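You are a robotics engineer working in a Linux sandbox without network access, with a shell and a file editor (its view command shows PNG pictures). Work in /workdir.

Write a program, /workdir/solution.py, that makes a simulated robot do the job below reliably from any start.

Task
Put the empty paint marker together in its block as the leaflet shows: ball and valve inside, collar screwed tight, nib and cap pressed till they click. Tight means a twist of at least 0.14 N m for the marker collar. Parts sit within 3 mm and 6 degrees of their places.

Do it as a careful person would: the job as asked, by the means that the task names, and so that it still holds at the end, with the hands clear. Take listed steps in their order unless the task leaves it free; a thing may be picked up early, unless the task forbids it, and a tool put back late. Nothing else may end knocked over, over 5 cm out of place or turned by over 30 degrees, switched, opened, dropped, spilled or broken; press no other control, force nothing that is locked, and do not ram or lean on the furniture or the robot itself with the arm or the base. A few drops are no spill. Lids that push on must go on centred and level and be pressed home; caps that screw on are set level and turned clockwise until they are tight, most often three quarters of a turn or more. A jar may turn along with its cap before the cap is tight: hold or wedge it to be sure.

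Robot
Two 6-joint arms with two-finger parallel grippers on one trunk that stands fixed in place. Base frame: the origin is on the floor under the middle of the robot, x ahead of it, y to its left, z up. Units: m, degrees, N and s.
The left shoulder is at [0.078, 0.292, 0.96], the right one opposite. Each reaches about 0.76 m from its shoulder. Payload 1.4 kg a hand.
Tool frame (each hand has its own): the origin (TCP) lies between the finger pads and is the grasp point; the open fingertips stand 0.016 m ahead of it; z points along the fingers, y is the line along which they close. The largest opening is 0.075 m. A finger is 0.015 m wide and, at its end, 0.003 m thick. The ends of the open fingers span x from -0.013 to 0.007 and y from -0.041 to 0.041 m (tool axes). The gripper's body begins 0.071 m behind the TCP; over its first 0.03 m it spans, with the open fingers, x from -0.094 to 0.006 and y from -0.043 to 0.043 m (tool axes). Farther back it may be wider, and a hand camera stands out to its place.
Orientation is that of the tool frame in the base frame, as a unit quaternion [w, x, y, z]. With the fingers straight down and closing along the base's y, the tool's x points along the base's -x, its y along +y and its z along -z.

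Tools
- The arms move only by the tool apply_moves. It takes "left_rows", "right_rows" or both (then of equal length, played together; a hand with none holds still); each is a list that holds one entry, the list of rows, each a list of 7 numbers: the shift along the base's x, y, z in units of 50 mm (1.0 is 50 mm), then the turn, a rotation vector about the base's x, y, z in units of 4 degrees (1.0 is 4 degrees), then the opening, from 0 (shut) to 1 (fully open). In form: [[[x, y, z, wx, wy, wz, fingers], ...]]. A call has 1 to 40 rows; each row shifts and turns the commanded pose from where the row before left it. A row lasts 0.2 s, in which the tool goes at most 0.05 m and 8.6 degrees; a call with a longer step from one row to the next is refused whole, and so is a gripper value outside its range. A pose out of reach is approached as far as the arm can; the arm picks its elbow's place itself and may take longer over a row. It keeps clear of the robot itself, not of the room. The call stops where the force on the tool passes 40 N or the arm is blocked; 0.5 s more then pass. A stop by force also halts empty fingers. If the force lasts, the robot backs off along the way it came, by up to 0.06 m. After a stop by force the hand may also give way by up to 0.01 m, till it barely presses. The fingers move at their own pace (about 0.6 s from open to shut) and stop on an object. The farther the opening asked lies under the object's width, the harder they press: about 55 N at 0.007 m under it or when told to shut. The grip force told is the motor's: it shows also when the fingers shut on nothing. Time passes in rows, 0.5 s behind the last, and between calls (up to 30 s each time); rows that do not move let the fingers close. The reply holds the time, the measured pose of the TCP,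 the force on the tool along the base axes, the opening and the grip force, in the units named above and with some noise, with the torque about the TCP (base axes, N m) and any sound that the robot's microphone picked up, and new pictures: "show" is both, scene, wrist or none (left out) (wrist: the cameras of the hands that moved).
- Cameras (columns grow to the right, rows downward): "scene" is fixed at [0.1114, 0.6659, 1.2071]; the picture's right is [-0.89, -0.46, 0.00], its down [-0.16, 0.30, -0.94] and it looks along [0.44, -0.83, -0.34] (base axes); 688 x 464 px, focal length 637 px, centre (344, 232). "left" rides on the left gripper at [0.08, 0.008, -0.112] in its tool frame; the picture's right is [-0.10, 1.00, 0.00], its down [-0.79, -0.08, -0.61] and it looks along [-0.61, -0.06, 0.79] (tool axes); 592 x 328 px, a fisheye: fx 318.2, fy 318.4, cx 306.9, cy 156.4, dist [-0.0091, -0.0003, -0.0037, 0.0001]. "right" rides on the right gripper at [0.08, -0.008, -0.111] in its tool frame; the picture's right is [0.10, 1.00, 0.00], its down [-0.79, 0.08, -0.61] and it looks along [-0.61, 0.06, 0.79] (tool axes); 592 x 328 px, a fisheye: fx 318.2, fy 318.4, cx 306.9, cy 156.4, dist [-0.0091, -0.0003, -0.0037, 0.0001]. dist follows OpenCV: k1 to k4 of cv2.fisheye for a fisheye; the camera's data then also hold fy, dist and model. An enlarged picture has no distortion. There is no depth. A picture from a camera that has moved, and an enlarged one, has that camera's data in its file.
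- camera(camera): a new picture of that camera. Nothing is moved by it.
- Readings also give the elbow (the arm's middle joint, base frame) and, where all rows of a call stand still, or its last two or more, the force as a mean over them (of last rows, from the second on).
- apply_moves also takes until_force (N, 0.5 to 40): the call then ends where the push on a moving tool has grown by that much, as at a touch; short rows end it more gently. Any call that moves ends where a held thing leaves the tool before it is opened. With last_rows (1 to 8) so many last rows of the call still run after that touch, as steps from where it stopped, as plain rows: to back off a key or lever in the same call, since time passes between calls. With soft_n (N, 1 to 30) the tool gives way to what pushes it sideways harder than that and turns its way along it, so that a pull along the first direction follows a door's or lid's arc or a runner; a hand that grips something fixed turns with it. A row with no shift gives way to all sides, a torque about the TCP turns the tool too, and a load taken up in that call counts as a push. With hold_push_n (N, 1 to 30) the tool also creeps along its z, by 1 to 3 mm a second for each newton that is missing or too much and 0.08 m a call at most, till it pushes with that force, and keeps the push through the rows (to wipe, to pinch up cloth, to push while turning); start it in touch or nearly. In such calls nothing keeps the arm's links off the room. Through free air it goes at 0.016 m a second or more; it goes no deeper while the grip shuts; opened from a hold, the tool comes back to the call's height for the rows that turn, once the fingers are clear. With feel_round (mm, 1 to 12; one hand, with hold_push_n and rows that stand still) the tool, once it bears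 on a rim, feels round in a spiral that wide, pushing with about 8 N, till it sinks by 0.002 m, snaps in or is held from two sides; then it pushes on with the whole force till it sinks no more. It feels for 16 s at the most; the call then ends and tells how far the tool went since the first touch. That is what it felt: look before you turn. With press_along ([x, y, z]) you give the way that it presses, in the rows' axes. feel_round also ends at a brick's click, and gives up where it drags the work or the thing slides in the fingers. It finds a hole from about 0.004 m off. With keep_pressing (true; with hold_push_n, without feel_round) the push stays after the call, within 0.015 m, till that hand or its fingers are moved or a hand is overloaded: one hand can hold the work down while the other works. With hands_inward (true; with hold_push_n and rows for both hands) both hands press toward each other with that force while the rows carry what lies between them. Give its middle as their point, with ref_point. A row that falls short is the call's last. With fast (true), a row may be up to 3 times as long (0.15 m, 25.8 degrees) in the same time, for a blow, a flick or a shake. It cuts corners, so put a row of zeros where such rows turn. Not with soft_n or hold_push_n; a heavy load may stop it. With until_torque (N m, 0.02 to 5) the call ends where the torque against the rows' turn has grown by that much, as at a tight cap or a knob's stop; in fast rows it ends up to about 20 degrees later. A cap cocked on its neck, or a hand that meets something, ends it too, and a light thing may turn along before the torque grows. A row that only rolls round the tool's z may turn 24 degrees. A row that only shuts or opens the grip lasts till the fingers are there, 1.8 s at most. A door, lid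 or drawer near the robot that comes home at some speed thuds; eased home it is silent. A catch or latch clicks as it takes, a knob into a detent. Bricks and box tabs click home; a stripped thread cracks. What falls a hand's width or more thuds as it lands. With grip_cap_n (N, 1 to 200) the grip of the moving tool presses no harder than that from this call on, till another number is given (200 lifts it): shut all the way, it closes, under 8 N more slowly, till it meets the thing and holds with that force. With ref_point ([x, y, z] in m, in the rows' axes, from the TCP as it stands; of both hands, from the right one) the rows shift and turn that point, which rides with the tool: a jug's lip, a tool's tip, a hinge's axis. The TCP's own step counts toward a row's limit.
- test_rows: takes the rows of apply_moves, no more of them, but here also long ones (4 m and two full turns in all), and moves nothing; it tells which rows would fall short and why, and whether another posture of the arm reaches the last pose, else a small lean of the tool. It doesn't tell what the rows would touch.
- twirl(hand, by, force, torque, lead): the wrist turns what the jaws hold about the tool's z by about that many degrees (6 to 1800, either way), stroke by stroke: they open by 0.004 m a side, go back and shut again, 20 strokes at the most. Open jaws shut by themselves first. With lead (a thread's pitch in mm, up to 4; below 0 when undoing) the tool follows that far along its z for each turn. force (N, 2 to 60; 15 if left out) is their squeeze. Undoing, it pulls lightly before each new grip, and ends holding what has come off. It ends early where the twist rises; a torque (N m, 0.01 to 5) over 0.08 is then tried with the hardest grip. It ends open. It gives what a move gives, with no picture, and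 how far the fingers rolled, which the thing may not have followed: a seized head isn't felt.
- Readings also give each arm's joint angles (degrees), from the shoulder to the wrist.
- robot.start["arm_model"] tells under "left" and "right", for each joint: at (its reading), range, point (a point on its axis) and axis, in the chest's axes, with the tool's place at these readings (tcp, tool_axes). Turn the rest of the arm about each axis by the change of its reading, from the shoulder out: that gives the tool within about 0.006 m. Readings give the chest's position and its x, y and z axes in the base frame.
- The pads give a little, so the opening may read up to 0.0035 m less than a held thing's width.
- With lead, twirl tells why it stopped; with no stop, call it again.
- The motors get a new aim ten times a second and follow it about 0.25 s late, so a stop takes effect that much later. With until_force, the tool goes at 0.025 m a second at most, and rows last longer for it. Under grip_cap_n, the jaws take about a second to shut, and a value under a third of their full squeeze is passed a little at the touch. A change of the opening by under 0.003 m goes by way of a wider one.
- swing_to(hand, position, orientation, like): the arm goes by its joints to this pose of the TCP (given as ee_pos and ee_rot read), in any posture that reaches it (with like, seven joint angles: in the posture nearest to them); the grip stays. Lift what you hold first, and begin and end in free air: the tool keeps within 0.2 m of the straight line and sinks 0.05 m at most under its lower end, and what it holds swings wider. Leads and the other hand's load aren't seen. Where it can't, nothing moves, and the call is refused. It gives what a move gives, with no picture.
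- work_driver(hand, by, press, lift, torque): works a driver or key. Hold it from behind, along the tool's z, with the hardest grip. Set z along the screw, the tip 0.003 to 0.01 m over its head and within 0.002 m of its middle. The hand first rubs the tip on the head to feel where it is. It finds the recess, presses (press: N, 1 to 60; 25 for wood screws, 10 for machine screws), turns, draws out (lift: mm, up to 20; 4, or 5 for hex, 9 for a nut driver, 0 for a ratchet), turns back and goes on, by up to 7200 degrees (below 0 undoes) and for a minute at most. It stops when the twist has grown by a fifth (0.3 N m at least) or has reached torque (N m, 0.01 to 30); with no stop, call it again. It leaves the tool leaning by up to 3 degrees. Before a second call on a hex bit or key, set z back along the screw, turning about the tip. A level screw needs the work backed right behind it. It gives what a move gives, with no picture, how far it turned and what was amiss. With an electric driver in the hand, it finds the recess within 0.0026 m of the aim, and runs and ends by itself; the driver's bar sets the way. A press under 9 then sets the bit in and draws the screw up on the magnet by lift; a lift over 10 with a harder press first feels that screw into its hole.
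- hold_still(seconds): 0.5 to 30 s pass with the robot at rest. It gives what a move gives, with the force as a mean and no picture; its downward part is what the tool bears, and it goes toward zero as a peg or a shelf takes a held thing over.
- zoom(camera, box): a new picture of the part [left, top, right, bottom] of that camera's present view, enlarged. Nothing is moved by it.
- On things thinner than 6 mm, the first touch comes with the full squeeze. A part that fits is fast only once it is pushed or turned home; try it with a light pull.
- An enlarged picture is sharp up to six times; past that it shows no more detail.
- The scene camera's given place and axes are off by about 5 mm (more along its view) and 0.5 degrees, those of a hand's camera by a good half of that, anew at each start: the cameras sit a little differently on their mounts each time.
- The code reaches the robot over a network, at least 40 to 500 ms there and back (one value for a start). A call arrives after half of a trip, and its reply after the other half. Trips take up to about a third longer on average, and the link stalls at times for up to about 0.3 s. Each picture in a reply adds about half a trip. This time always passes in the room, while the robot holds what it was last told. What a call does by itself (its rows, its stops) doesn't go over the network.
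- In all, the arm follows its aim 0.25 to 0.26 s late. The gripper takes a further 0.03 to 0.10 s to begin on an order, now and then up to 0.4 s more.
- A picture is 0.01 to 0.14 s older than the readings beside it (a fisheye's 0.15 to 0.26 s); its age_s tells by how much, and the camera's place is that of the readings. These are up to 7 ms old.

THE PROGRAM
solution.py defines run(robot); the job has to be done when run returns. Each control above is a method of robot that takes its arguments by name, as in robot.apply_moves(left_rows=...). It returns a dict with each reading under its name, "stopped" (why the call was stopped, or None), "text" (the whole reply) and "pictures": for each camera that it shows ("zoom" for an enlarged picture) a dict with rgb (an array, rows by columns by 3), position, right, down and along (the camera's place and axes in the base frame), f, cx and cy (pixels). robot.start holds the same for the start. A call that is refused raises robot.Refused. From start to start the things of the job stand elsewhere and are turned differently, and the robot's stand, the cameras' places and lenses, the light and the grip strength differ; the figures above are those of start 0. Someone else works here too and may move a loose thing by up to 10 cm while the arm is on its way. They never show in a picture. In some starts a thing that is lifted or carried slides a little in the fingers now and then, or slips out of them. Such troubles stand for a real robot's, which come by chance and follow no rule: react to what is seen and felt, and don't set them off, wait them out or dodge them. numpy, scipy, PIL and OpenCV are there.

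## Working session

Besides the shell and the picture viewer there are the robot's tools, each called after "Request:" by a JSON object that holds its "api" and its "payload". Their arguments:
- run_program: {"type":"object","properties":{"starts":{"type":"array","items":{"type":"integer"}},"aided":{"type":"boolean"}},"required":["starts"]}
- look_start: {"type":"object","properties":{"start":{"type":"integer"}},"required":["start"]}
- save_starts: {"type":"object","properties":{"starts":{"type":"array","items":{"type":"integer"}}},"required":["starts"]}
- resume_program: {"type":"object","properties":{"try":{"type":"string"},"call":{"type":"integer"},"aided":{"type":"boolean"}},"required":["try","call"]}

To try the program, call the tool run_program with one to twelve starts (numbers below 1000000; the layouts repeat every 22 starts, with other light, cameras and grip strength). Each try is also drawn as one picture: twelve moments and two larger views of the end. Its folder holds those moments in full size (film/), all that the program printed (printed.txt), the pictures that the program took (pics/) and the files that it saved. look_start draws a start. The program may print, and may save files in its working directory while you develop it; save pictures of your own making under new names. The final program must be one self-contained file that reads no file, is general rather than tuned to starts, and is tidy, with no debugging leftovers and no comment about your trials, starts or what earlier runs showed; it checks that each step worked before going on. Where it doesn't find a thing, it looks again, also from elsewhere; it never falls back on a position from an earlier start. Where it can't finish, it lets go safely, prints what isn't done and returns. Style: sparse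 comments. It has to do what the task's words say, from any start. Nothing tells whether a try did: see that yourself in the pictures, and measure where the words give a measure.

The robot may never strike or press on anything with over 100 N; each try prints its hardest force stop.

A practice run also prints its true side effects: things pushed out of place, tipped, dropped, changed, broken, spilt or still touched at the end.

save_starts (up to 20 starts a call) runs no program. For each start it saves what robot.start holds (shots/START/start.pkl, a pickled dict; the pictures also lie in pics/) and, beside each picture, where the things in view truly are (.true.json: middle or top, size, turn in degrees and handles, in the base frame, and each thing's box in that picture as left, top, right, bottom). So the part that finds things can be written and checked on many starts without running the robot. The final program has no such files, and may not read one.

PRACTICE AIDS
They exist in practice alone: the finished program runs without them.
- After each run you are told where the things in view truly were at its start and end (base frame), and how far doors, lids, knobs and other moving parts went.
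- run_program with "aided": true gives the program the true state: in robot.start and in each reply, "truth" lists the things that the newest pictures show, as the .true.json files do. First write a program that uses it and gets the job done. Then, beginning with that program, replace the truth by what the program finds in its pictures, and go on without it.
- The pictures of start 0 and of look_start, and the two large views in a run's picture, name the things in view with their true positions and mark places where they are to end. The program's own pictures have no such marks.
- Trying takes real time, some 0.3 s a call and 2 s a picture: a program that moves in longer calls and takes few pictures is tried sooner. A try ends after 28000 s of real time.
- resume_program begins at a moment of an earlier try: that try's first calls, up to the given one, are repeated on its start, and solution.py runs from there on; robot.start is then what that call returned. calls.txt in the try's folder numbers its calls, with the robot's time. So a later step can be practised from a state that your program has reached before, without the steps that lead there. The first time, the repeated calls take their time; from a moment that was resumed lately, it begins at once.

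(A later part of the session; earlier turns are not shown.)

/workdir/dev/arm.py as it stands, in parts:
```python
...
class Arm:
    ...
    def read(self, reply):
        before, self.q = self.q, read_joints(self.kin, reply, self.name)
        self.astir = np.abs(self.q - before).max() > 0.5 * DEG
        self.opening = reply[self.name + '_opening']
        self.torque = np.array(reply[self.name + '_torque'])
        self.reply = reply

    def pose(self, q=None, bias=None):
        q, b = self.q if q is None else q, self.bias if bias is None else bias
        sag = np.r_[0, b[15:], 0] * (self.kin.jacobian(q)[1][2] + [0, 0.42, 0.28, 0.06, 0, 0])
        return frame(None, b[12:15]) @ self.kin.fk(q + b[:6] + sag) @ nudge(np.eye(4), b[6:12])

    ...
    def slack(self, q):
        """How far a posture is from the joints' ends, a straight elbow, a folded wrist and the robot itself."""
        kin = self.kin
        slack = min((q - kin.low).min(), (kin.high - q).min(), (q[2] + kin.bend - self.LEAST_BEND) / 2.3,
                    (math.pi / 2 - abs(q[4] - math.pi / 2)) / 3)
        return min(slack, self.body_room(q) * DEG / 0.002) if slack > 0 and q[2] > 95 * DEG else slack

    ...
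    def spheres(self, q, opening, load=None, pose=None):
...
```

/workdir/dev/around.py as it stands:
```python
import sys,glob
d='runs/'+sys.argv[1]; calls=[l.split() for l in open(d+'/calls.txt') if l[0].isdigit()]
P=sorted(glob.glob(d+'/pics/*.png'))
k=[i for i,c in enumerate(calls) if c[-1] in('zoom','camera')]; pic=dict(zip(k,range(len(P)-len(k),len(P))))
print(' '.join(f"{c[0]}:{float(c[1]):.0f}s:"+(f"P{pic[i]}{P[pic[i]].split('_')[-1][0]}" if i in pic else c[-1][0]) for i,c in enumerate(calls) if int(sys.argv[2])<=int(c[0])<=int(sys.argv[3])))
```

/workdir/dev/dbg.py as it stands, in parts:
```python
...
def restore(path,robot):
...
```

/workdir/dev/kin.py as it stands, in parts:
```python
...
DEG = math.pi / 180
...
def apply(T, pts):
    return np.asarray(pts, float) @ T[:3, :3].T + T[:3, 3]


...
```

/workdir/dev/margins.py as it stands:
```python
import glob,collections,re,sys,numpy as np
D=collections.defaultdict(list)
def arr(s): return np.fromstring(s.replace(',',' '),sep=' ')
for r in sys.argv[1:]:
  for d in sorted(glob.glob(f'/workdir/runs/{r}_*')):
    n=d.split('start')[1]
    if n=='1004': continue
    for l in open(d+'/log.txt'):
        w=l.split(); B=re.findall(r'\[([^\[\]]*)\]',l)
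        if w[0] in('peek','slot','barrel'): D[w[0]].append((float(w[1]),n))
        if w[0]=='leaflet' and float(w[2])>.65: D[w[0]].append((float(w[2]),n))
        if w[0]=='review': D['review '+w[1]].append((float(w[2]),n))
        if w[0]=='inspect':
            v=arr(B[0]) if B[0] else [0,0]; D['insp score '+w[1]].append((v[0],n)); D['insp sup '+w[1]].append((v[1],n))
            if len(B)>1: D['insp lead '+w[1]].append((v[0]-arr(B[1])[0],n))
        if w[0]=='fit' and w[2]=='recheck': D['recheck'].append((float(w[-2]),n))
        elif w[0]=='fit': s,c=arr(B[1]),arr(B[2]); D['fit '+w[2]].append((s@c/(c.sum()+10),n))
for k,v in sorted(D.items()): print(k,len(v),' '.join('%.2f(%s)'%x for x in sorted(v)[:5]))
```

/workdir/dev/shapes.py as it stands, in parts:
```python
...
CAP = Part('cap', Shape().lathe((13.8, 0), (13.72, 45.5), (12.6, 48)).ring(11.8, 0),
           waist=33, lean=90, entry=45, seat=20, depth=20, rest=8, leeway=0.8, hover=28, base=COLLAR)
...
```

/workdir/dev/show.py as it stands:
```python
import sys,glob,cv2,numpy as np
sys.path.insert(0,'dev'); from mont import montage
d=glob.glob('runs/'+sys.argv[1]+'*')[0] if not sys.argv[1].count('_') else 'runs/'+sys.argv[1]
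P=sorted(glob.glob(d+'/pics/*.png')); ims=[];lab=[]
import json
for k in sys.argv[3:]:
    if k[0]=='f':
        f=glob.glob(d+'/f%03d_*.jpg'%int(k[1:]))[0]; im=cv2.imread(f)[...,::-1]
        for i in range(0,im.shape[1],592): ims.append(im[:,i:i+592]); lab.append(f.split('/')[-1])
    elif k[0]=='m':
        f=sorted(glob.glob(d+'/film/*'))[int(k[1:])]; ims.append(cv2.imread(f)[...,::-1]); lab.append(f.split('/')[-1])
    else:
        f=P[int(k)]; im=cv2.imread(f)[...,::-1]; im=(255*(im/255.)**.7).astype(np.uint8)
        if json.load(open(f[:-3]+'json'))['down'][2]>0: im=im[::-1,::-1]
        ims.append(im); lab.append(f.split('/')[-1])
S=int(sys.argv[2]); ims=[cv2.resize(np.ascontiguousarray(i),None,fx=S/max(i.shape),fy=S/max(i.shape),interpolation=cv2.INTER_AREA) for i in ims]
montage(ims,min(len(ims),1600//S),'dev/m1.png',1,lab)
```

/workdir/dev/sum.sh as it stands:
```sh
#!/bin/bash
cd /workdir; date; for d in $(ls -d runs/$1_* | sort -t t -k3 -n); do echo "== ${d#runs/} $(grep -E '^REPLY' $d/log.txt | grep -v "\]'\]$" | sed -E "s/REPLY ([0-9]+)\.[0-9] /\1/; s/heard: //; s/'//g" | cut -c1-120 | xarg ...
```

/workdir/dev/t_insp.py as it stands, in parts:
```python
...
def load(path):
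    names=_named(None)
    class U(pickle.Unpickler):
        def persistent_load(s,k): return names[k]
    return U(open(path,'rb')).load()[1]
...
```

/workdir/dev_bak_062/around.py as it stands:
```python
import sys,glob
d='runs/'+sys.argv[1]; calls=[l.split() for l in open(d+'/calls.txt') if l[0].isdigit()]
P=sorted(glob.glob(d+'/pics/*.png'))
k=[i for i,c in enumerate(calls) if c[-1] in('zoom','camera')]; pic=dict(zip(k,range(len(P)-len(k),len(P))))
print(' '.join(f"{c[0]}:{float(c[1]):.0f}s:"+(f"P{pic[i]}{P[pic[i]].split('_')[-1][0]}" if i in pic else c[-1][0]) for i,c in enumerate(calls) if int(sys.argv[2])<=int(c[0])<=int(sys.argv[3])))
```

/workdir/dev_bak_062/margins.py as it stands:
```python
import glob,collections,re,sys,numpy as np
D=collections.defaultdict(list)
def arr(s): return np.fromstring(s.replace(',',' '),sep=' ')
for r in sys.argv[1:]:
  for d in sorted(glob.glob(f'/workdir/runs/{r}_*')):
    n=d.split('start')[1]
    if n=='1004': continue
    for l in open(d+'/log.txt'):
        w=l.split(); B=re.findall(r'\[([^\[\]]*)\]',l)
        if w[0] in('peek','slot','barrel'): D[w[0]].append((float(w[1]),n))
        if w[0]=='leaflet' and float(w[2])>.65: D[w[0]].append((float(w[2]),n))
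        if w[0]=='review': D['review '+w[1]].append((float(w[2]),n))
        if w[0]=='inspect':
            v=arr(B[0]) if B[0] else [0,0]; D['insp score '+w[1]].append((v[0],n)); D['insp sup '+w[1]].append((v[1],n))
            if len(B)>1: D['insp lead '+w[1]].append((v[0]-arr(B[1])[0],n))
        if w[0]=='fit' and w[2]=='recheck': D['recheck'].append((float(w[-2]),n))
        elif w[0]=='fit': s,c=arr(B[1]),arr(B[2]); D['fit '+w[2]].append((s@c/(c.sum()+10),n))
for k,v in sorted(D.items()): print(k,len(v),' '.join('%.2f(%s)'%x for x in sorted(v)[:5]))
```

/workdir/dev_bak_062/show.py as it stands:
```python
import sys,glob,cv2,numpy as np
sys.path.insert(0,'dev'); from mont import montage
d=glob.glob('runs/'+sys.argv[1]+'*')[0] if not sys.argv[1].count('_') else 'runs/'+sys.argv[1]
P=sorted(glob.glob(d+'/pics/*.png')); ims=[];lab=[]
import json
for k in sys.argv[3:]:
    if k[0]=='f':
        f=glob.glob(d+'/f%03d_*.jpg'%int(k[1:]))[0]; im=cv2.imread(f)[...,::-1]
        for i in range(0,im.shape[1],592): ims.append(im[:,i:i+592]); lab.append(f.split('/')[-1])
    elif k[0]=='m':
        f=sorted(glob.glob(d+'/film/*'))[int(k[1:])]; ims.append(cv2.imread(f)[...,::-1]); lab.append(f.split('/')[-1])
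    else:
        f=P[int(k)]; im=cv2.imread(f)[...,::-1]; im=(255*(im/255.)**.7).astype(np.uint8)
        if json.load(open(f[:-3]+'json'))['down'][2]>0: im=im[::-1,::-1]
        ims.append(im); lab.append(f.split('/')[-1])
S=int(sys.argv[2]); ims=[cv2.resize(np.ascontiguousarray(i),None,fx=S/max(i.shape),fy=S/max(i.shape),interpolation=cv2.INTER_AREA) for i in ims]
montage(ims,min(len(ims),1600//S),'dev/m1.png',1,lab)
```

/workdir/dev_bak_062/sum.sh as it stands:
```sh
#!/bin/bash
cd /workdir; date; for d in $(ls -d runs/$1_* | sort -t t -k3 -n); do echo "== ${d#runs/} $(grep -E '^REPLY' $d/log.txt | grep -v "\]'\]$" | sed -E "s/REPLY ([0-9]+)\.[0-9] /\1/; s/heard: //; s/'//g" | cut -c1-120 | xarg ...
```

```bash
cd /workdir && dev/sum.sh 072; python dev/margins.py 072 2>&1 | cut -d' ' -f1-6 | tail -30; grep -h "press grip" runs/072*/log.txt | awk '{printf "%s %s %.3f; ",$3,$4,$5}'
```

```text
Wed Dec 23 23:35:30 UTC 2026
== 072_start57088 192[thud] 849[snap] 1035[snap] DONE True
== 072_start70059 204[thud] 924[snap] 1126[snap] DONE True
== 072_start76958 210[thud] 989[snap] 1144[snap] DONE True
== 072_start111385 244[thud] 1171[snap] 1361[snap] DONE True
== 072_start559654 196[thud] 800[snap] 923[snap] DONE True
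== 072_start571956 184[thud] 876[snap] 1051[snap] DONE True
== 072_start586645 229[thud] 966[snap] 1197[stopped in row 6 (right hand): the force on the tool passed its limit at 54 N (the readings are from after the stop 1201[stopped in row 1 (right hand): the arm was blocked; the commanded pose is now the measured one] 1207[right hand out of reach, approached as far as the arm can: row 2 (row 2: joint 3 at its end (1 is at the shoulder); 1214[right hand out of reach, approached as far as the arm can: row 2 (row 2: joint 3 at its end (1 is at the shoulder); 1218[right hand out of reach, approached as far as the arm can: row 5 (row 5: joint 3, 4 at its end (1 is at the shoulde 1225[right hand out of reach, approached as far as the arm can: row 2 (row 2: joint 3, 4 at its end (1 is at the shoulde 1231[right hand out of reach, approached as far as the arm can: row 2 (row 2: joint 3, 4 at its end (1 is at the shoulde 1237[right hand out of reach, approached as far as the arm can: row 1 (row 1: joint 3, 4 at its end (1 is at the shoulde 1241[right hand out of reach, approached as far as the arm can: row 2 (row 2: joint 3, 4 at its end (1 is at the shoulde 1247[right hand out of reach, approached as far as the arm can: row 1 (row 1: joint 3, 4 at its end (1 is at the shoulde 1251[right hand out of reach, approached as far as the arm can: row 1 (row 1: joint 3, 4 at its end (1 is at the shoulde 1254[right hand out of reach, approached as far as the arm can: row 1 (row 1: joint 3, 4 at its end (1 is at the shoulde 1258[right hand out of reach, approached as far as the arm can: row 3 (row 3: joint 3, 4 at its end (1 is at the shoulde 1262[right hand out of reach, approached as far as the arm can: row 1 (row 1: joint 3, 4 at its end (1 is at the shoulde 1265[right hand out of reach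, approached as far as the arm can: row 1 (row 1: joint 3, 4 at its end (1 is at the shoulde 1271[right hand out of reach, approached as far as the arm can: row 1 (row 1: joint 3, 4 at its end (1 is at the shoulde 1276[right hand out of reach, approached as far as the arm can: row 3 (row 3: joint 3, 4 at its end (1 is at the shoulde 1279[right hand out of reach, approached as far as the arm can: row 1 (row 1: joint 3, 4 at its end (1 is at the shoulde 1286[right hand out of reach, approached as far as the arm can: row 2 (row 2: joint 3, 4 at its end (1 is at the shoulde 1292[right hand out of reach, approached as far as the arm can: row 2 (row 2: joint 3, 4 at its end (1 is at the shoulde 1296[right hand out of reach, approached as far as the arm can: row 3 (row 3: joint 3, 4 at its end (1 is at the shoulde 1302[right hand out of reach, approached as far as the arm can: row 1 (row 1: joint 3, 4 at its end (1 is at the shoulde 1306[right hand out of reach, approached as far as the arm can: row 1 (row 1: joint 3, 4 at its end (1 is at the shoulde 1312[right hand out of reach, approached as far as the arm can: row 1 (row 1: joint 3, 4 at its end (1 is at the shoulde FAILED cap
  1 TROUBLE the cap catches on the nib [attempt, g, install, put_in, pass_nib]
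  1 TROUBLE the right arm fell short: stopped in row 6 (right hand): the force on the tool passed its limit at 54 N (the readings are from after the stop); the comman
  1 TROUBLE the right arm fell short: stopped in row 1 (right hand): the arm was blocked; the commanded pose is now the measured one [attempt, recover, withdraw, rela
  2 TROUBLE the right arm fell short: out of reach [attempt, recover, withdraw, glide, sweep, follow, send]
  1 TROUBLE the right arm fell short: out of reach [attempt, g, install, review, in_place, park, travel, follow, send]
  3 TROUBLE the right arm fell short: out of reach [attempt, recover, withdraw, glide, sweep, follow, send]
  1 TROUBLE the right arm fell short: out of reach [attempt, g, install, review, prepare, find_board, lookouts, park, travel, follow, send]
  1 TROUBLE the right arm fell short: out of reach [attempt, recover, withdraw, glide, sweep, follow, send]
  2 TROUBLE the right arm fell short: out of reach [attempt, recover, withdraw, relax, send]
  1 TROUBLE the right arm fell short: out of reach [attempt, g, install, review, prepare, find_board, lookouts, park, travel, follow, send]
  2 TROUBLE the right arm fell short: out of reach [attempt, recover, withdraw, relax, send]
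  1 TROUBLE the right arm fell short: out of reach [attempt, recover, withdraw, glide, sweep, follow, send]
  1 TROUBLE the right arm fell short: out of reach [attempt, g, install, review, prepare, find_board, lookouts, park, travel, follow, send]
  1 TROUBLE the right arm fell short: out of reach [attempt, recover, withdraw, relax, send]
  2 TROUBLE the right arm fell short: out of reach [attempt, recover, withdraw, glide, sweep, follow, send]
  1 TROUBLE the right arm fell short: out of reach [attempt, g, install, review, prepare, find_board, lookouts, park, travel, follow, send]
  1 TROUBLE the right arm fell short: out of reach [attempt, recover, withdraw, glide, sweep, follow, send]
  1 TROUBLE the right arm fell short: out of reach [attempt, recover, withdraw, relax, send]
  1 TROUBLE the right arm fell short: out of reach [attempt, recover, withdraw, glide, sweep, follow, send]
== 072_start626909 191[thud] 862[snap] 981[snap] DONE True
== 072_start647868 195[thud] 823[thud, stopped in row 14 (left hand): the held thing left the tool; the commanded pose is now the measured one] 1118[snap] 1244[snap] DONE True
  1 TROUBLE the left arm fell short: stopped in row 14 (left hand): the held thing left the tool; the commanded pose is now the measured one [attempt, g, install, put
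== 072_start696893 184[thud] 895[snap] 1053[snap] DONE True
== 072_start835626 161[thud] 737[snap] 866[snap] DONE True
== 072_start878100 172[thud] 854[snap] 975[snap] DONE True
barrel 15 0.74(626909) 0.75(626909) 0.76(586645) 0.76(835626)
fit ball 24 0.52(559654) 0.52(559654) 0.58(586645)
fit cap 68 0.20(586645) 0.62(835626) 0.65(586645)
fit collar 204 0.64(647868) 0.65(647868) 0.67(835626)
fit nib 69 0.17(647868) 0.54(835626) 0.58(586645)
fit valve 37 0.62(647868) 0.62(647868) 0.63(70059)
insp lead cap 14 0.02(586645) 0.12(70059)
insp lead collar 10 0.34(111385) 0.46(696893)
insp lead nib 3 0.06(647868) 0.07(647868)
insp score ball 12 1.29(559654) 1.38(647868)
insp score cap 14 1.53(586645) 1.64(586645)
insp score collar 16 0.00(57088) 1.01(586645)
insp score nib 14 1.58(647868) 1.63(647868)
insp score valve 12 1.56(57088) 1.56(647868)
insp sup ball 12 0.60(647868) 0.62(559654)
insp sup cap 14 0.54(586645) 0.62(586645)
insp sup collar 16 0.00(57088) 0.73(696893)
insp sup nib 14 0.67(647868) 0.74(647868)
insp sup valve 12 0.75(559654) 0.80(586645)
leaflet 12 0.77(696893) 0.77(57088) 0.78(835626) 0.78(111385)
peek 11 0.80(626909) 0.80(111385) 0.85(696893) 0.85(586645)
recheck 134 0.50(586645) 0.58(586645) 0.60(586645) 0.60(647868)
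review cap 61 0.53(586645) 0.61(111385) 0.63(111385)
review collar 17 0.35(626909) 0.78(878100) 0.79(586645)
review nib 58 0.71(647868) 0.72(647868) 0.73(647868)
review valve 12 0.78(696893) 0.80(586645) 0.82(111385)
slot 13 0.84(111385) 0.92(571956) 0.93(76958) 0.93(70059)
nib 0.014 0.015; cap 0.026 0.027; nib 0.0139 0.015; cap 0.0264 0.028; nib 0.0139 0.015; cap 0.0258 0.027; nib 0.014 0.015; cap 0.026 0.027; nib 0.0089 0.010; nib 0.014 0.015; cap 0.0263 0.028; nib 0.0088 0.010; cap 0.0258 0.028; nib 0.0139 0.015; cap 0.0256 0.027; nib 0.009 0.010; cap 0.0265 0.027; nib 0.009 0.010; cap 0.0259 0.027; nib 0.0141 0.015; cap 0.0262 0.028; nib 0.0141 0.015; cap 0.0262 0.027; 
```

```bash
cd /workdir && awk '/#### cap/,0' runs/072_start586645/log.txt | cut -c1-330 | head -62; grep -m1 detected runs/072_start586645/log.txt | cut -c1-400; grep "review cap" runs/072_start586645/log.txt | tr '\n' ' '
```

```text
#### cap cpu 88
CHECKPOINT 4ins1 506
track [-0.25 -0.29  0.    0.   -0.    0.27] (0.8613177299648276, 0.7410040542578598)
review cap 0.8996479138579547
reg right [0.93] [69.] [ 0.65  1.74  1.5   2.86 -5.63  0.13]
inspect cap 3 [array([1.53, 0.54, 0.04]), array([ 1.3 ,  0.42, -0.05])]
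cost 2.760840775613302
pick cap right [-0.98  0.   -0.17  0.03] (0.027599985938070334, 0.04359998593807034, array([0.  , 0.  , 0.06]))
reg right [0.] [0.] [0. 0. 0. 0. 0. 0.]
fit 35 recheck [ 0.09 -2.58 -1.52  0.48 -3.79  3.05] 0.59846621810934 0
reg right [0.] [0.] [0. 0. 0. 0. 0. 0.]
fit 36 recheck [-1.35  0.03  1.33 -0.49  3.06  0.13] 0.5004029898133914 0
gripped cap 0.0264
reg right [0.] [0.] [0. 0. 0. 0. 0. 0.]
reg right [0.] [0.] [0. 0. 0. 0. 0. 0.]
reg left [0.] [0.] [0. 0. 0. 0. 0. 0.]
watch [-0.09  0.03 -0.    0.05 -3.29  0.  ] [0.   0.44 0.   0.71] [False, True, True]
unplaced 0.0 [0. 0.] [0. 0. 0.]
fit 37 cap [-3.88 -2.45 -1.23 -3.05  2.3   0.  ] [0.83 0.64] [37. 35.]
pass [ 1.02  1.06 18.19]
reg right [0.] [0.] [0. 0. 0. 0. 0. 0.]
reg right [0.] [0.] [0. 0. 0. 0. 0. 0.]
reg left [0.] [0.] [0. 0. 0. 0. 0. 0.]
watch [ 0.05 -0.14 -0.01 -2.61 -3.66  0.  ] [0.   0.58 0.   0.67] [False, True, True]
unplaced 0.0 [0. 0.] [0. 0. 0.]
fit 38 cap [-0.19  0.2   0.63 -0.42 -0.58 -0.  ] [0.88 0.65] [50. 31.]
pass [ 1.42  0.67 18.42]
reg right [0.] [0.] [0. 0. 0. 0. 0. 0.]
reg right [0.] [0.] [0. 0. 0. 0. 0. 0.]
reg left [0.] [0.] [0. 0. 0. 0. 0. 0.]
watch [-0.04 -0.06 -0.    0.6  -4.57  0.  ] [0.   0.86 0.   0.73] [False, True, True]
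unplaced 0.0 [0. 0.] [0. 0. 0.]
fit 39 cap [-0.38 -0.36 -0.02  0.12 -0.11 -0.  ] [0.87 0.66] [49. 31.]
pass [ 0.69  0.78 18.31]
reg right [0.] [0.] [0. 0. 0. 0. 0. 0.]
reg right [0.] [0.] [0. 0. 0. 0. 0. 0.]
reg left [0.] [0.] [0. 0. 0. 0. 0. 0.]
watch [ 0.05 -0.23 -0.01 -0.01 -5.89  0.  ] [0.   0.69 0.   0.74] [False, True, True]
unplaced 0.7176938972471948 [ 0. 56.] [-0.72  0.67  0.42]
fit 40 cap [ 0.17 -0.25 -0.33  0.74  0.48 -0.  ] [0.85 0.64] [48. 32.]
pass [ 0.88  1.07 17.89]
reg right [0.] [0.] [0. 0. 0. 0. 0. 0.]
reg right [0.] [0.] [0. 0. 0. 0. 0. 0.]
reg left [0.] [0.] [0. 0. 0. 0. 0. 0.]
watch [ 0.06 -0.21 -0.01 -1.09 -5.07  0.  ] [0.   0.72 0.   0.72] [False, True, True]
unplaced 0.6698829843419024 [ 0. 48.] [-2.27 -0.19  0.42]
fit 41 cap [ 0.37 -0.79  0.09 -0.54 -0.12  0.  ] [0.86 0.63] [42. 33.]
pass [ 1.12  0.14 17.89]
reg right [0.] [0.] [0. 0. 0. 0. 0. 0.]
reg right [0.] [0.] [0. 0. 0. 0. 0. 0.]
reg left [0.] [0.] [0. 0. 0. 0. 0. 0.]
watch [-0.02 -0.01 -0.01 -0.55 -2.6   0.  ] [0.   0.85 0.   0.7 ] [False, True, True]
unplaced 0.6967523141376796 [ 0. 34.] [-0.16  0.67  0.33]
fit 42 cap [-0.14  0.91  0.11  0.22 -0.06 -0.  ] [0.85 0.62] [42. 32.]
TROUBLE the cap catches on the nib ['attempt', 'g', 'install', 'put_in', 'pass_nib']
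CHECKPOINT 4ins2 610
track [ 0.14 -0.02  0.    0.   -0.   -0.59] (0.8605943635388281, 0.7400208917195823)
review cap 0.5346272363427094
reg right [0.86] [188.] [-0.05 -2.04 -1.11 -8.59  2.93 -2.25]
watch [-0.3  -0.38  0.01 -0.58  4.48 -0.  ] [0.73 0.84 0.71 0.44] [True, True]
fit 43 cap [ 0.56 -0.15  0.22 -1.48 -0.53 -0.01] [0.21 0.21] [113.  98.]
reg right [0.] [0.] [0. 0. 0. 0. 0. 0.]
detected [('cap', np.float64(1.87), array([ 520.14, -291.15,  753.69]), 0), ('nib', np.float64(1.8), array([462.96,  11.27, 757.26]), 1), ('valve', np.float64(1.7), array([578.12, 144.91, 775.29]), 1), ('ball', np.float64(1.39), array([544.89, 101.05, 763.22]), 1), ('collar', np.float64(1.11), array([455.89, -77.95, 752.45]), 0)]
review cap 0.8952188542528798 review cap 0.8954387575183013 review cap 0.8974073238316905 review cap 0.8978333838050767 review cap 0.8953743125887371 review cap 0.8996479138579547 review cap 0.5346272363427094 
```

```bash
cd /workdir && awk '/CHECKPOINT 4ins2/,0' runs/072_start586645/log.txt | cut -c1-420 | sed -n 7,26p; python dev/around.py 072_start586645 506 535;  python dev/around.py 072_start586645 610 665
```

```text
reg right [0.] [0.] [0. 0. 0. 0. 0. 0.]
inspect cap 3 [array([1.64, 0.62, 0.1 ]), array([ 1.62,  0.75, -0.01])]
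cost 2.597050994287304
pick cap right [-0.97  0.   -0.26  0.04] (0.027599999266295312, 0.04359999926629531, array([0.  , 0.  , 0.06]))
reg right [0.] [0.] [0. 0. 0. 0. 0. 0.]
fit 44 recheck [ 0.85 -0.21  0.99 -0.34  2.17  0.12] 0.6198550067323696 0
reg right [0.] [0.] [0. 0. 0. 0. 0. 0.]
fit 45 recheck [ 0.21  0.14  1.42 -0.49  3.18 -0.29] 0.5783761601219061 0
REPLY 1197.3 ['stopped in row 6 (right hand): the force on the tool passed its limit at 54 N (the readings are from after the stop); the commanded pose is now the measured one']
TROUBLE the right arm fell short: stopped in row 6 (right hand): the force on the tool passed its limit at 54 N (the readings are from after the stop); the commanded pose is now the measured one ['attempt', 'g', 'install', 'put_in', 'fetch', 'pick', 'glide', 'sweep', 'follow', 'send']
REPLY 1201.3 ['stopped in row 1 (right hand): the arm was blocked; the commanded pose is now the measured one']
TROUBLE the right arm fell short: stopped in row 1 (right hand): the arm was blocked; the commanded pose is now the measured one ['attempt', 'recover', 'withdraw', 'relax', 'send']
REPLY 1207.7 ['right hand out of reach, approached as far as the arm can: row 2 (row 2: joint 3 at its end (1 is at the shoulder); short by 0.012 m and 2.0 degrees)']
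TROUBLE the right arm fell short: out of reach ['attempt', 'recover', 'withdraw', 'glide', 'sweep', 'follow', 'send']
REPLY 1214.2 ['right hand out of reach, approached as far as the arm can: row 2 (row 2: joint 3 at its end (1 is at the shoulder); short by 0.012 m and 2.0 degrees)']
TROUBLE the right arm fell short: out of reach ['attempt', 'recover', 'withdraw', 'glide', 'sweep', 'follow', 'send']
CHECKPOINT 4ins3 655
REPLY 1218.7 ['right hand out of reach, approached as far as the arm can: row 5 (row 5: joint 3, 4 at its end (1 is at the shoulder); short by 0.023 m and 2.0 degrees)']
TROUBLE the right arm fell short: out of reach ['attempt', 'g', 'install', 'review', 'in_place', 'park', 'travel', 'follow', 'send']
REPLY 1225.0 ['right hand out of reach, approached as far as the arm can: row 2 (row 2: joint 3, 4 at its end (1 is at the shoulder); short by 0.006 m and 1.0 degrees)']
506:974s:P180z 507:981s:a 508:982s:a 509:983s:P181z 510:983s:P182z 511:984s:P183z 512:989s:a 513:990s:a 514:990s:P184z 515:991s:P185z 516:998s:a 517:999s:a 518:999s:P186z 519:1000s:P187z 520:1004s:a 521:1005s:a 522:1005s:P188z 523:1006s:P189z 524:1013s:a 525:1014s:a 526:1014s:P190z 527:1015s:P191z 528:1018s:a 529:1019s:a 530:1020s:P192z 531:1020s:P193z 532:1023s:a 533:1024s:a 534:1026s:a 535:1027s:a
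610:1146s:a 611:1147s:a 612:1148s:P225z 613:1148s:P226z 614:1149s:P227z 615:1154s:a 616:1155s:a 617:1156s:P228z 618:1156s:P229z 619:1157s:P230z 620:1163s:a 621:1164s:a 622:1165s:P231z 623:1165s:P232z 624:1171s:a 625:1172s:a 626:1173s:P233z 627:1173s:P234z 628:1177s:a 629:1178s:a 630:1179s:P235z 631:1180s:P236z 632:1187s:a 633:1188s:a 634:1188s:P237z 635:1189s:P238z 636:1192s:a 637:1193s:a 638:1194s:P239z 639:1194s:P240z 640:1197s:a 641:1198s:s 642:1200s:s 643:1201s:a 644:1203s:s 645:1204s:s 646:1205s:a 647:1206s:a 648:1208s:a 649:1209s:s 650:1210s:s 651:1212s:a 652:1213s:a 653:1214s:a 654:1216s:s 655:1217s:s 656:1219s:a 657:1220s:s 658:1221s:s 659:1222s:a 660:1224s:a 661:1225s:a 662:1226s:s 663:1228s:s 664:1229s:a 665:1230s:a
```

```bash
cd /workdir && rm -f dev/m1.png; ls runs/072_start586645/pics/*.png | wc -l; python dev/show.py 072_start586645 315 185 186 187 188 189 190 191 192 f35 f36 f38 -11 -10 -9 -8 -7 -6 f44 f45
```

```text
241
```

View /workdir/dev/m1.png

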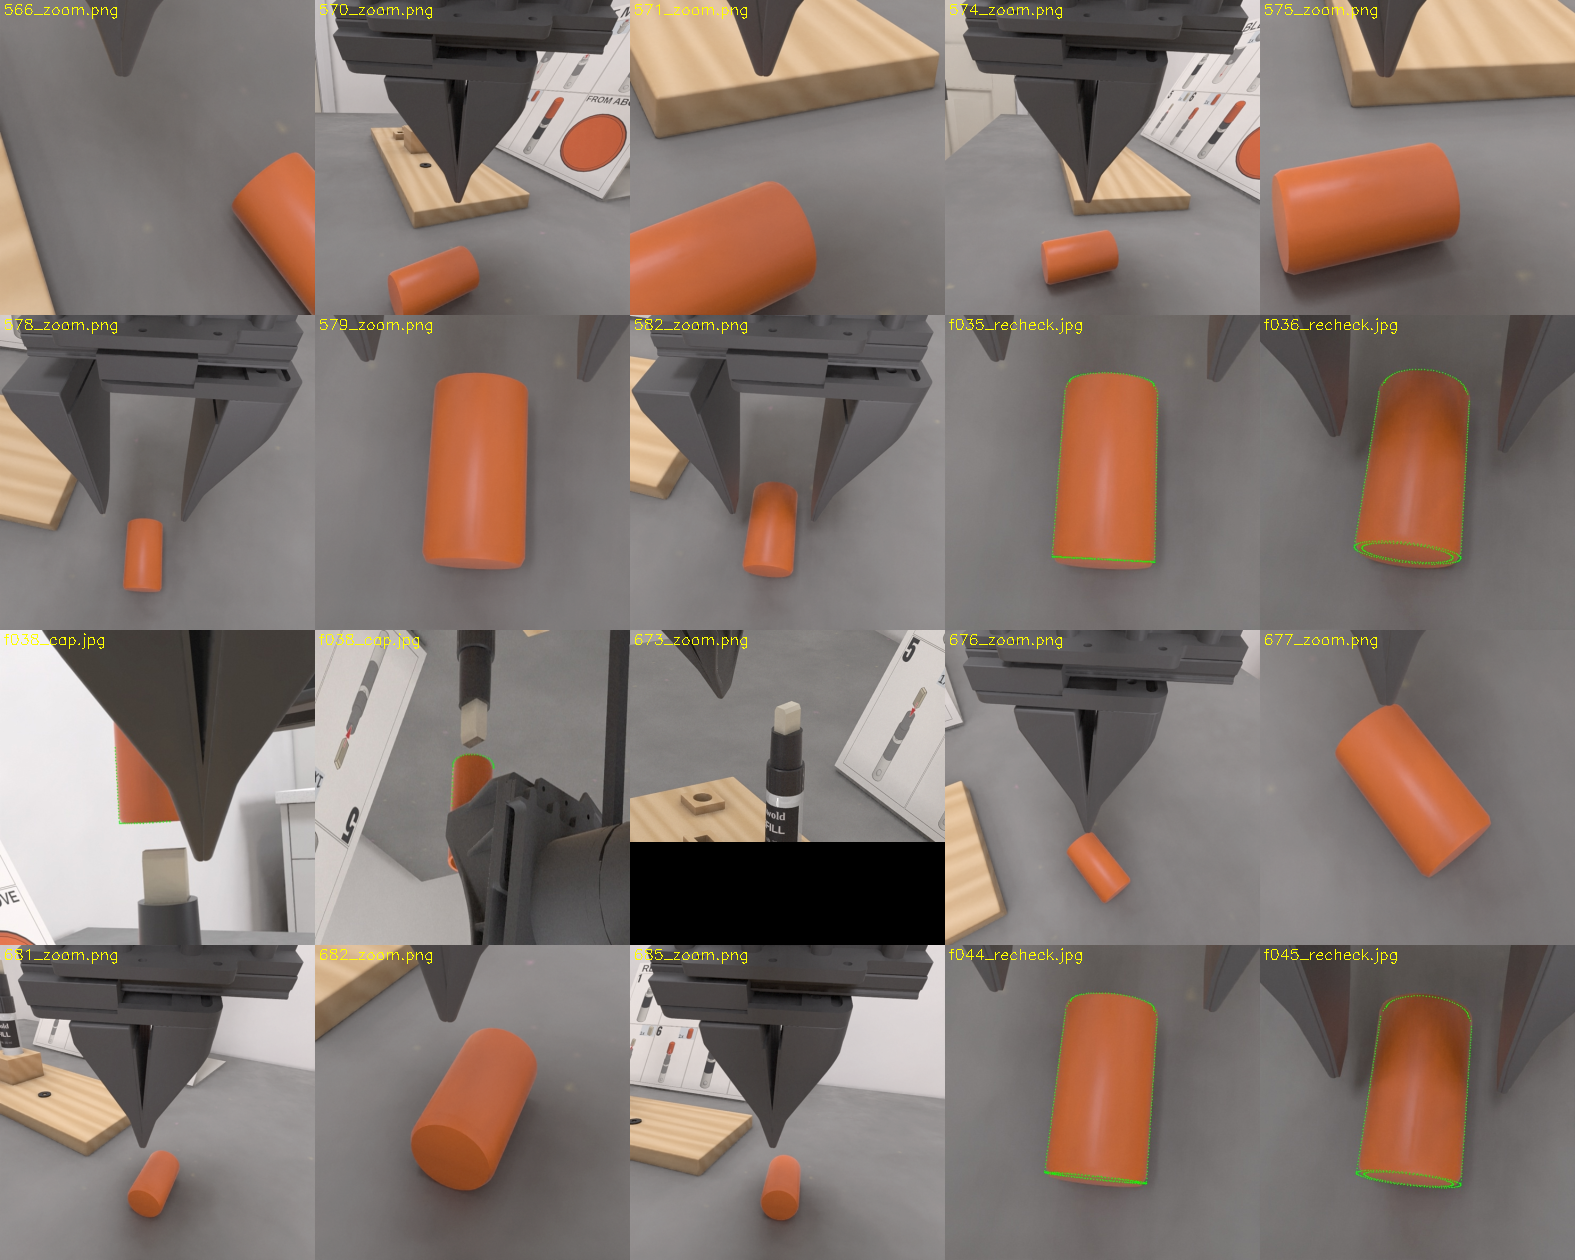

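```bash
cd /workdir && python - <<'E'
import pickle,numpy as np
np.set_printoptions(precision=1,suppress=True,linewidth=200)
S=pickle.load(open('runs/072_start586645/sent.pkl','rb'))
calls=[l.split() for l in open('runs/072_start586645/calls.txt') if l[0].isdigit() and 'apply' in l]
print(len(S),len(calls))
for c,s in zip(calls,S):
    if 524<=int(c[0])<=534 or 624<=int(c[0])<=668: print(c[0],c[1],s[0],np.degrees(s[1]),np.degrees(s[2]),s[3])
E
rm -f dev/m1.png; python dev/show.py 072_start586645 520 m-3 m-2 m-1
```

```text
447 447
524 1012.8 right [-3.9 61.4 48.3 73.7 89.4 -9. ] [-4.  61.3 48.5 73.3 89.3 -8.8] [ 0. -0.  0.]
525 1013.9 right [-4.  61.4 48.4 73.6 89.3 -9. ] [-4.  61.3 48.5 73.3 89.3 -8.8] [-0.  0.  0.]
528 1018.0 right [ -3.9  58.2  65.1  56.6  88.9 -11.9] [ -4.   57.7  64.8  56.8  88.9 -12. ] [0. 0. 0.]
529 1019.2 right [ -3.9  58.2  65.1  56.7  89.  -11.9] [ -4.   57.7  64.8  56.8  88.9 -12. ] [0. 0. 0.]
532 1023.1 right [ -3.7  62.1  60.7  59.6  89.6 -11.9] [ -3.7  62.4  60.   59.8  89.5 -11.8] [-0.  0. -0.]
533 1024.4 right [ -3.8  62.1  60.7  59.4  89.5 -11.9] [ -3.8  61.9  60.7  59.6  89.6 -11.8] [-0.  0.  0.]
534 1025.8 right [ -3.8  62.1  60.7  59.4  89.3 -11.9] [ -3.8  61.9  60.6  59.4  89.5 -11.9] [ 0. -0.  0.]
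624 1171.2 right [ -9.9  22.3 113.9  19.4  74.3 -32.9] [ -9.9  22.3 113.5  19.9  74.2 -32.9] [ 0. -0. -0.]
625 1172.3 right [ -9.9  22.3 113.9  19.4  74.3 -32.9] [ -9.9  22.3 113.5  19.9  74.2 -32.9] [ 0. -0. -0.]
628 1177.4 right [-10.   14.9 129.8  -1.3  76.4 -17.3] [-10.2  15.  129.7  -1.3  76.3 -17.2] [-0. -0. -0.]
629 1178.5 right [-10.   14.9 129.8  -1.3  76.4 -17.3] [-10.2  15.  129.7  -1.3  76.3 -17.2] [0. 0. 0.]
632 1186.8 right [ -3.5  65.1  41.8  78.   89.8 -11.4] [ -3.5  65.2  41.6  78.   89.9 -11.3] [ 0. -0.  0.]
633 1187.9 right [ -3.5  65.1  41.7  78.1  89.8 -11.4] [ -3.5  65.2  41.6  78.   89.9 -11.3] [0. 0. 0.]
636 1192.2 right [ -3.5  70.7  43.3  73.7  90.3 -11.4] [ -3.4  70.4  42.4  74.   90.4 -11.2] [ 0. -0. -0.]
637 1193.3 right [ -3.5  70.7  43.3  73.7  90.3 -11.4] [ -3.4  70.4  42.4  74.   90.4 -11.2] [0. 0. 0.]
640 1197.3 right [ -3.1  84.1  17.1  77.5  92.1 -16.1] [ -3.3  78.7  30.5  80.9  90.9 -10.6] [ 0.4 -1.3  0.4]
643 1201.3 right [ -3.1  94.6   0.6  87.8  92.1 -16.5] [ -3.1  89.7  10.4  82.3  92.1 -16.5] [-0.  0.  0.]
646 1205.0 right [ -3.2  93.2   0.1  86.6  92.1 -16.6] [ -3.2  91.7   1.7  85.4  92.1 -16.6] [-0.   0.1 -0. ]
647 1206.3 right [ -3.2  91.8   1.8  84.3  92.1 -16.6] [ -3.2  91.7   1.7  85.4  92.1 -16.6] [ 0.1  0.  -0. ]
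648 1207.7 right [ -3.1  90.8   3.   84.   92.1 -16.5] [ -3.1  71.6  29.7  76.4  92.1 -16.4] [ 0.1  0.  -0. ]
651 1211.5 right [ -3.1  89.5   1.9  83.6  92.1 -16.5] [ -3.2  89.1   3.2  82.5  92.1 -16.5] [0. 0. 0.]
652 1212.8 right [ -3.1  89.5   1.6  83.6  92.  -16.5] [ -3.2  89.1   3.2  82.5  92.1 -16.5] [0. 0. 0.]
653 1214.2 right [ -3.1  88.1   3.1  83.3  92.  -16.5] [ -3.1  69.2  29.7  75.5  92.  -16.4] [0.  0.1 0. ]
656 1218.7 right [ -3.9  81.6   4.2  85.7  91.5 -14.5] [-8.   5.  79.9 70.  90.   0. ] [-0.  0.  0.]
659 1222.3 right [ -3.8  81.2   3.2  86.   91.6 -14.3] [ -3.8  80.1   4.9  84.8  91.6 -14.3] [0. 0. 0.]
660 1223.6 right [ -3.8  80.5   3.1  85.8  91.6 -14.3] [ -3.8  80.1   4.9  84.8  91.6 -14.3] [0. 0. 0.]
661 1225.0 right [ -3.8  79.4   2.6  87.1  91.6 -14.3] [ -3.7  61.3  29.7  78.2  91.6 -14.2] [ 0. -0. -0.]
664 1228.6 right [ -3.8  78.6   3.3  86.7  91.6 -14.3] [ -3.8  79.    5.4  86.1  91.6 -14.3] [ 0. -0.  0.]
665 1229.9 right [ -3.8  78.9   3.3  86.9  91.6 -14.3] [ -3.8  79.    5.4  86.1  91.6 -14.3] [-0.  0.  0.]
666 1231.3 right [ -3.8  79.5   2.4  88.1  91.6 -14.3] [ -3.7  59.9  29.7  79.3  91.6 -14.2] [ 0.   0.1 -0. ]
```

View /workdir/dev/m1.png

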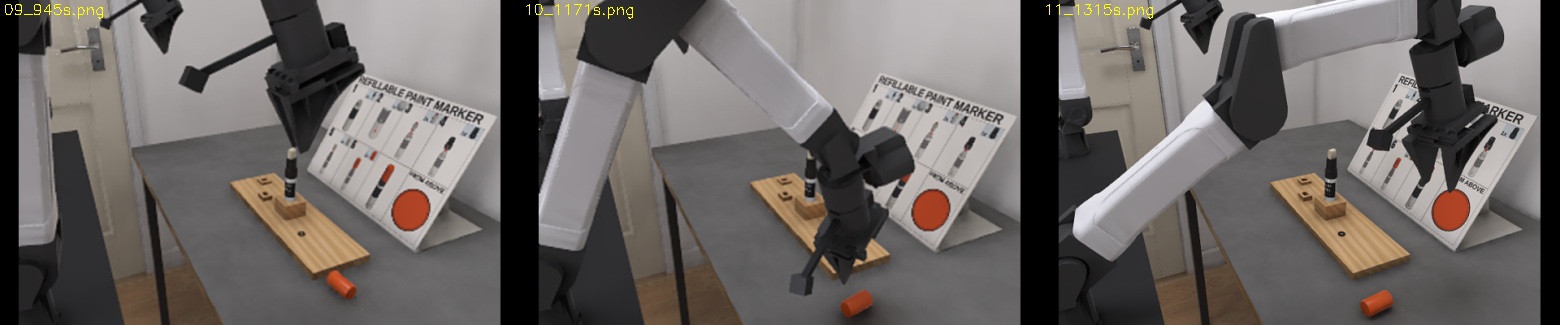

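```bash
cd /workdir && cat > dev/t38.py <<'E'
exec(open('/workdir/dev/t5.py').read())
dv.trace=lambda k,*a: 0
np.set_printoptions(precision=1,suppress=True,linewidth=200)
J=restore('/workdir/runs/072_start586645/ck_4ins3.pkl',None); b=J.bench; a=b.arms[1]
print('bend',a.kin.bend/DEG,'table',b.table,'cap',apply(b.places[CAP],CAP.middle)*1000,b.places[CAP][:3,2]*100, 'board',b.board[:3,3]*1000)
for q in ([ -3.8,62.1,60.7,59.4,89.5,-11.9],[-3.5,65.1,41.7,78.1,89.8,-11.4],[-3.5,70.7,43.3,73.7,90.3,-11.4],[-3.3,78.7,30.5,80.9,90.9,-10.6],[-3.1,84.1,17.1,77.5,92.1,-16.1],[-3.1,89.7,10.4,82.3,92.1,-16.5],[-3.1,94.6,0.6,87.8,92.1,-16.5]):
    q=np.array(q)*DEG; T=a.pose(q); s=a.spheres(q,.044,pose=T); print(q/DEG,T[:3,3]*1000,T[:3,2]*100,'low',((s[:,2]-s[:,3]).min()-b.table)*1000,'slack',a.slack(q)/DEG)
E
python dev/t38.py; grep -n "fitted" dev/dbg.py | head; grep -n "say('fit'" dev/dbg.py; python - <<'E'
import pickle,numpy as np
np.set_printoptions(precision=1,suppress=True,linewidth=200)
S=pickle.load(open('/workdir/runs/072_start586645/sent.pkl','rb'))
calls=[l.split() for l in open('/workdir/runs/072_start586645/calls.txt') if l[0].isdigit() and 'apply' in l]
for c,s in zip(calls,S):
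    if 598<=int(c[0])<=612: print(c[0],c[1],s[0],np.degrees(s[1]),np.degrees(s[2]),s[3])
import glob
E=[]
for f in glob.glob('/workdir/runs/0[67]*/sent.pkl'):
    if '586645' in f: continue
    for s in pickle.load(open(f,'rb')): E.append((np.degrees(s[2][2]),np.degrees(s[1][2]-s[2][2]),int(f.split('start')[1].split('/')[0])%22))
E=np.array(E)
for lo in (0,26,28,30,32,34,36,38,40,44,48): 
    m=(E[:,0]>=lo)&(E[:,0]<(26 if lo==0 else lo+2)); print(lo,m.sum(),np.percentile(E[m,1],[0,5,50,95,100]) if m.any() else '',set(E[m,2].astype(int).tolist()))
E
```

```text
bend -13.765420630410164 table 0.7398142273316893 cap [ 485.8 -325.9  755.8] [98.8 15.2  0.7] board [555.1 -48.6 757.8]
[ -3.8  62.1  60.7  59.4  89.5 -11.9] [ 491.1 -324.8  765.8] [-11.1  -1.9 -99.4] low 9.385789637637476 slack 13.971556247647756
[ -3.5  65.1  41.7  78.1  89.8 -11.4] [ 499.2 -323.5  826. ] [-15.8  -2.2 -98.7] low 69.41492913444924 slack 5.710686682430364
[ -3.5  70.7  43.3  73.7  90.3 -11.4] [ 494.5 -324.7  775.1] [-20.6  -2.8 -97.8] low 18.30575267143997 slack 6.406338856343405
[ -3.3  78.7  30.5  80.9  90.9 -10.6] [ 497.6 -324.5  764.8] [-24.7  -3.7 -96.8] low 7.973437064985656 slack 0.8411214650390577
[ -3.1  84.1  17.1  77.5  92.1 -16.1] [ 547.9 -333.2  759.5] [ -5.5  -6.8 -99.6] low 2.0266085128027855 slack -4.98496549148268
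[ -3.1  89.7  10.4  82.3  92.1 -16.5] [ 534.1 -332.8  742.9] [-11.8  -6.5 -99.1] low -14.395680364598151 slack -7.898008969743549
[ -3.1  94.6   0.6  87.8  92.1 -16.5] [ 528.5 -332.5  742.6] [-12.8  -6.4 -99. ] low -14.659148628180851 slack -12.158878534960941
26:    if kind=='fitted':
28:        say('fit',N[0],tag,gap(T0,T)*[1e3,1e3,1e3,57,57,57],fit.support,fit.counts)
599 1112.7 right [ 29.4  21.9 126.7 -56.9  99.7   4.3] [ 29.3  21.7 126.8 -57.3  99.6   4.3] [0.  0.1 0. ]
600 1115.0 right [ 29.4  17.4 124.7 -50.5  99.6   4.3] [ 29.4  17.1 124.5 -50.4  99.7   4.3] [ 0.  0. -0.]
601 1120.2 left [-8.   4.8 79.4 70.2 90.2  0.3] [-8.   5.  79.7 69.9 90.   0.1] [-0. -0.  0.]
602 1127.8 right [ -3.6  58.9  52.7  70.9  89.3 -11.8] [ -3.7  59.3  52.2  70.7  89.5 -11.7] [-0.  0.  0.]
603 1128.9 right [ -3.6  58.9  52.6  70.9  89.3 -11.8] [ -3.7  59.3  52.2  70.7  89.5 -11.7] [0.1 0.  0. ]
605 1132.5 right [ -3.8  61.   60.3  61.   89.5 -11.9] [ -3.8  61.4  59.   61.9  89.6 -11.8] [ 0. -0.  0.]
606 1135.4 right [ -3.7  62.6  59.8  59.3  89.5 -11.9] [ -3.8  62.7  60.   59.7  89.6 -11.8] [0.1 0.  0. ]
607 1136.5 right [ -3.7  62.5  60.   59.3  89.5 -11.9] [ -3.8  62.6  59.6  59.2  89.5 -11.9] [0. 0. 0.]
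608 1138.1 right [ -3.7  62.5  59.9  59.2  89.5 -11.9] [ -3.8  62.6  59.6  59.2  89.5 -11.9] [ 0.  0. -0.]
609 1141.8 right [ -3.7  60.3  51.5  70.5  89.5 -11.8] [ -3.7  59.5  51.6  70.2  89.5 -11.8] [ 0.  0. -0.]
610 1146.2 right [-8.   4.4 80.1 69.5 90.1  0.1] [-8.   4.9 79.9 69.8 90.   0. ] [ 0. -0. -0.]
611 1147.4 right [-8.   4.4 80.1 69.5 90.1  0.1] [-8.   4.9 79.9 69.8 90.   0. ] [-0. -0. -0.]
0 0  set()
26 0  set()
28 19 [-1.2 -1.2 -0.   0.8  2. ] {11, 4, 15}
30 7 [-1.7 -1.6 -1.1 -0.3 -0.1] {4, 13, 15}
32 14 [-1.8 -1.8  1.5  2.4  2.5] {4, 7}
34 82 [-1.8 -1.3  0.1  2.4  3.2] {0, 2, 7, 12, 13, 15, 17, 21}
36 160 [-2.4 -0.9  0.   1.8  5.3] {0, 2, 4, 5, 7, 11, 12, 14, 15, 16, 17, 18, 20, 21}
38 248 [-1.6 -0.8  0.   0.9  2.8] {0, 1, 4, 5, 7, 10, 11, 13, 14, 15, 16, 17, 19, 20, 21}
40 359 [-1.6 -0.9  0.1  1.3  4. ] {0, 2, 3, 4, 5, 7, 9, 11, 13, 14, 15, 16, 17, 18, 19, 20, 21}
44 390 [-1.5 -0.7  0.2  1.1  4.2] {0, 1, 2, 3, 4, 5, 7, 9, 10, 11, 12, 13, 14, 15, 16, 17, 18, 19, 20, 21}
48 754 [-11.2  -1.2   0.1   1.2  11.8] {0, 1, 2, 3, 4, 5, 7, 9, 10, 11, 12, 13, 14, 15, 16, 17, 18, 19, 20, 21}
```

```bash
cd /workdir && cat dev/e21.py; ls -d runs/05[89]* runs/06[012]*; for d in runs/059* runs/060*; do [ -f $d/log.txt ] && head -40 $d/log.txt | cut -c1-160; done | head -70
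```

```text
def run(robot):
    b=Bench(robot); a=b.arms[1]
    def go(q,step=3):
        n=int(np.abs(q-a.aim).max()/(step*DEG))+2
        a.send(list(np.linspace(a.aim,q,n)[1:])+[q]*2)
    b.arms[0].follow(list(np.linspace(b.arms[0].q,HOME,12)[1:]))
    for base in ([23,42,50,56,70,-38],[0,30,50,20,90,0],[10,50,50,40,110,60]):
        base=np.array(base,float)*DEG
        def ref():
            go(base+np.array([2,-8,10,-8,3,3])*DEG); go(base,1); return a.kin.fk(a.q)
        go(base); a.resync(); ref(); T0=ref(); print('base',base/DEG)
        for e in (34,32,30,29,28,27,26,24,22):
            d=50-e; q=base+np.array([0,d*0.48-2,-d,d*0.52,0,0])*DEG
            try:
                go(q); q1=a.q.copy(); z=a.reply['right_ee_pos'][2]; x=[l for l in a.reply['text'].split('\n') if 'allow' in l]
                for _ in range(2): a.send([a.aim])
                msg=(e,'err',(q1-q)[1:4]/DEG,'later',(a.q-q1)[1:4]/DEG,'dz %.1f'%((a.reply['right_ee_pos'][2]-z)*1000))
                print(*msg,'offset',gap(T0,ref())[:3]*1000,x[0][-15:] if x else '')
            except Trouble as t: print(e,t); break
runs/058_start257
runs/060_start257
runs/061_start257
runs/062_start257
REPLY 855.4 ['stopped in row 1 (right hand): the arm was blocked (hand on something outside); the commanded pose is now the measured one']
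```

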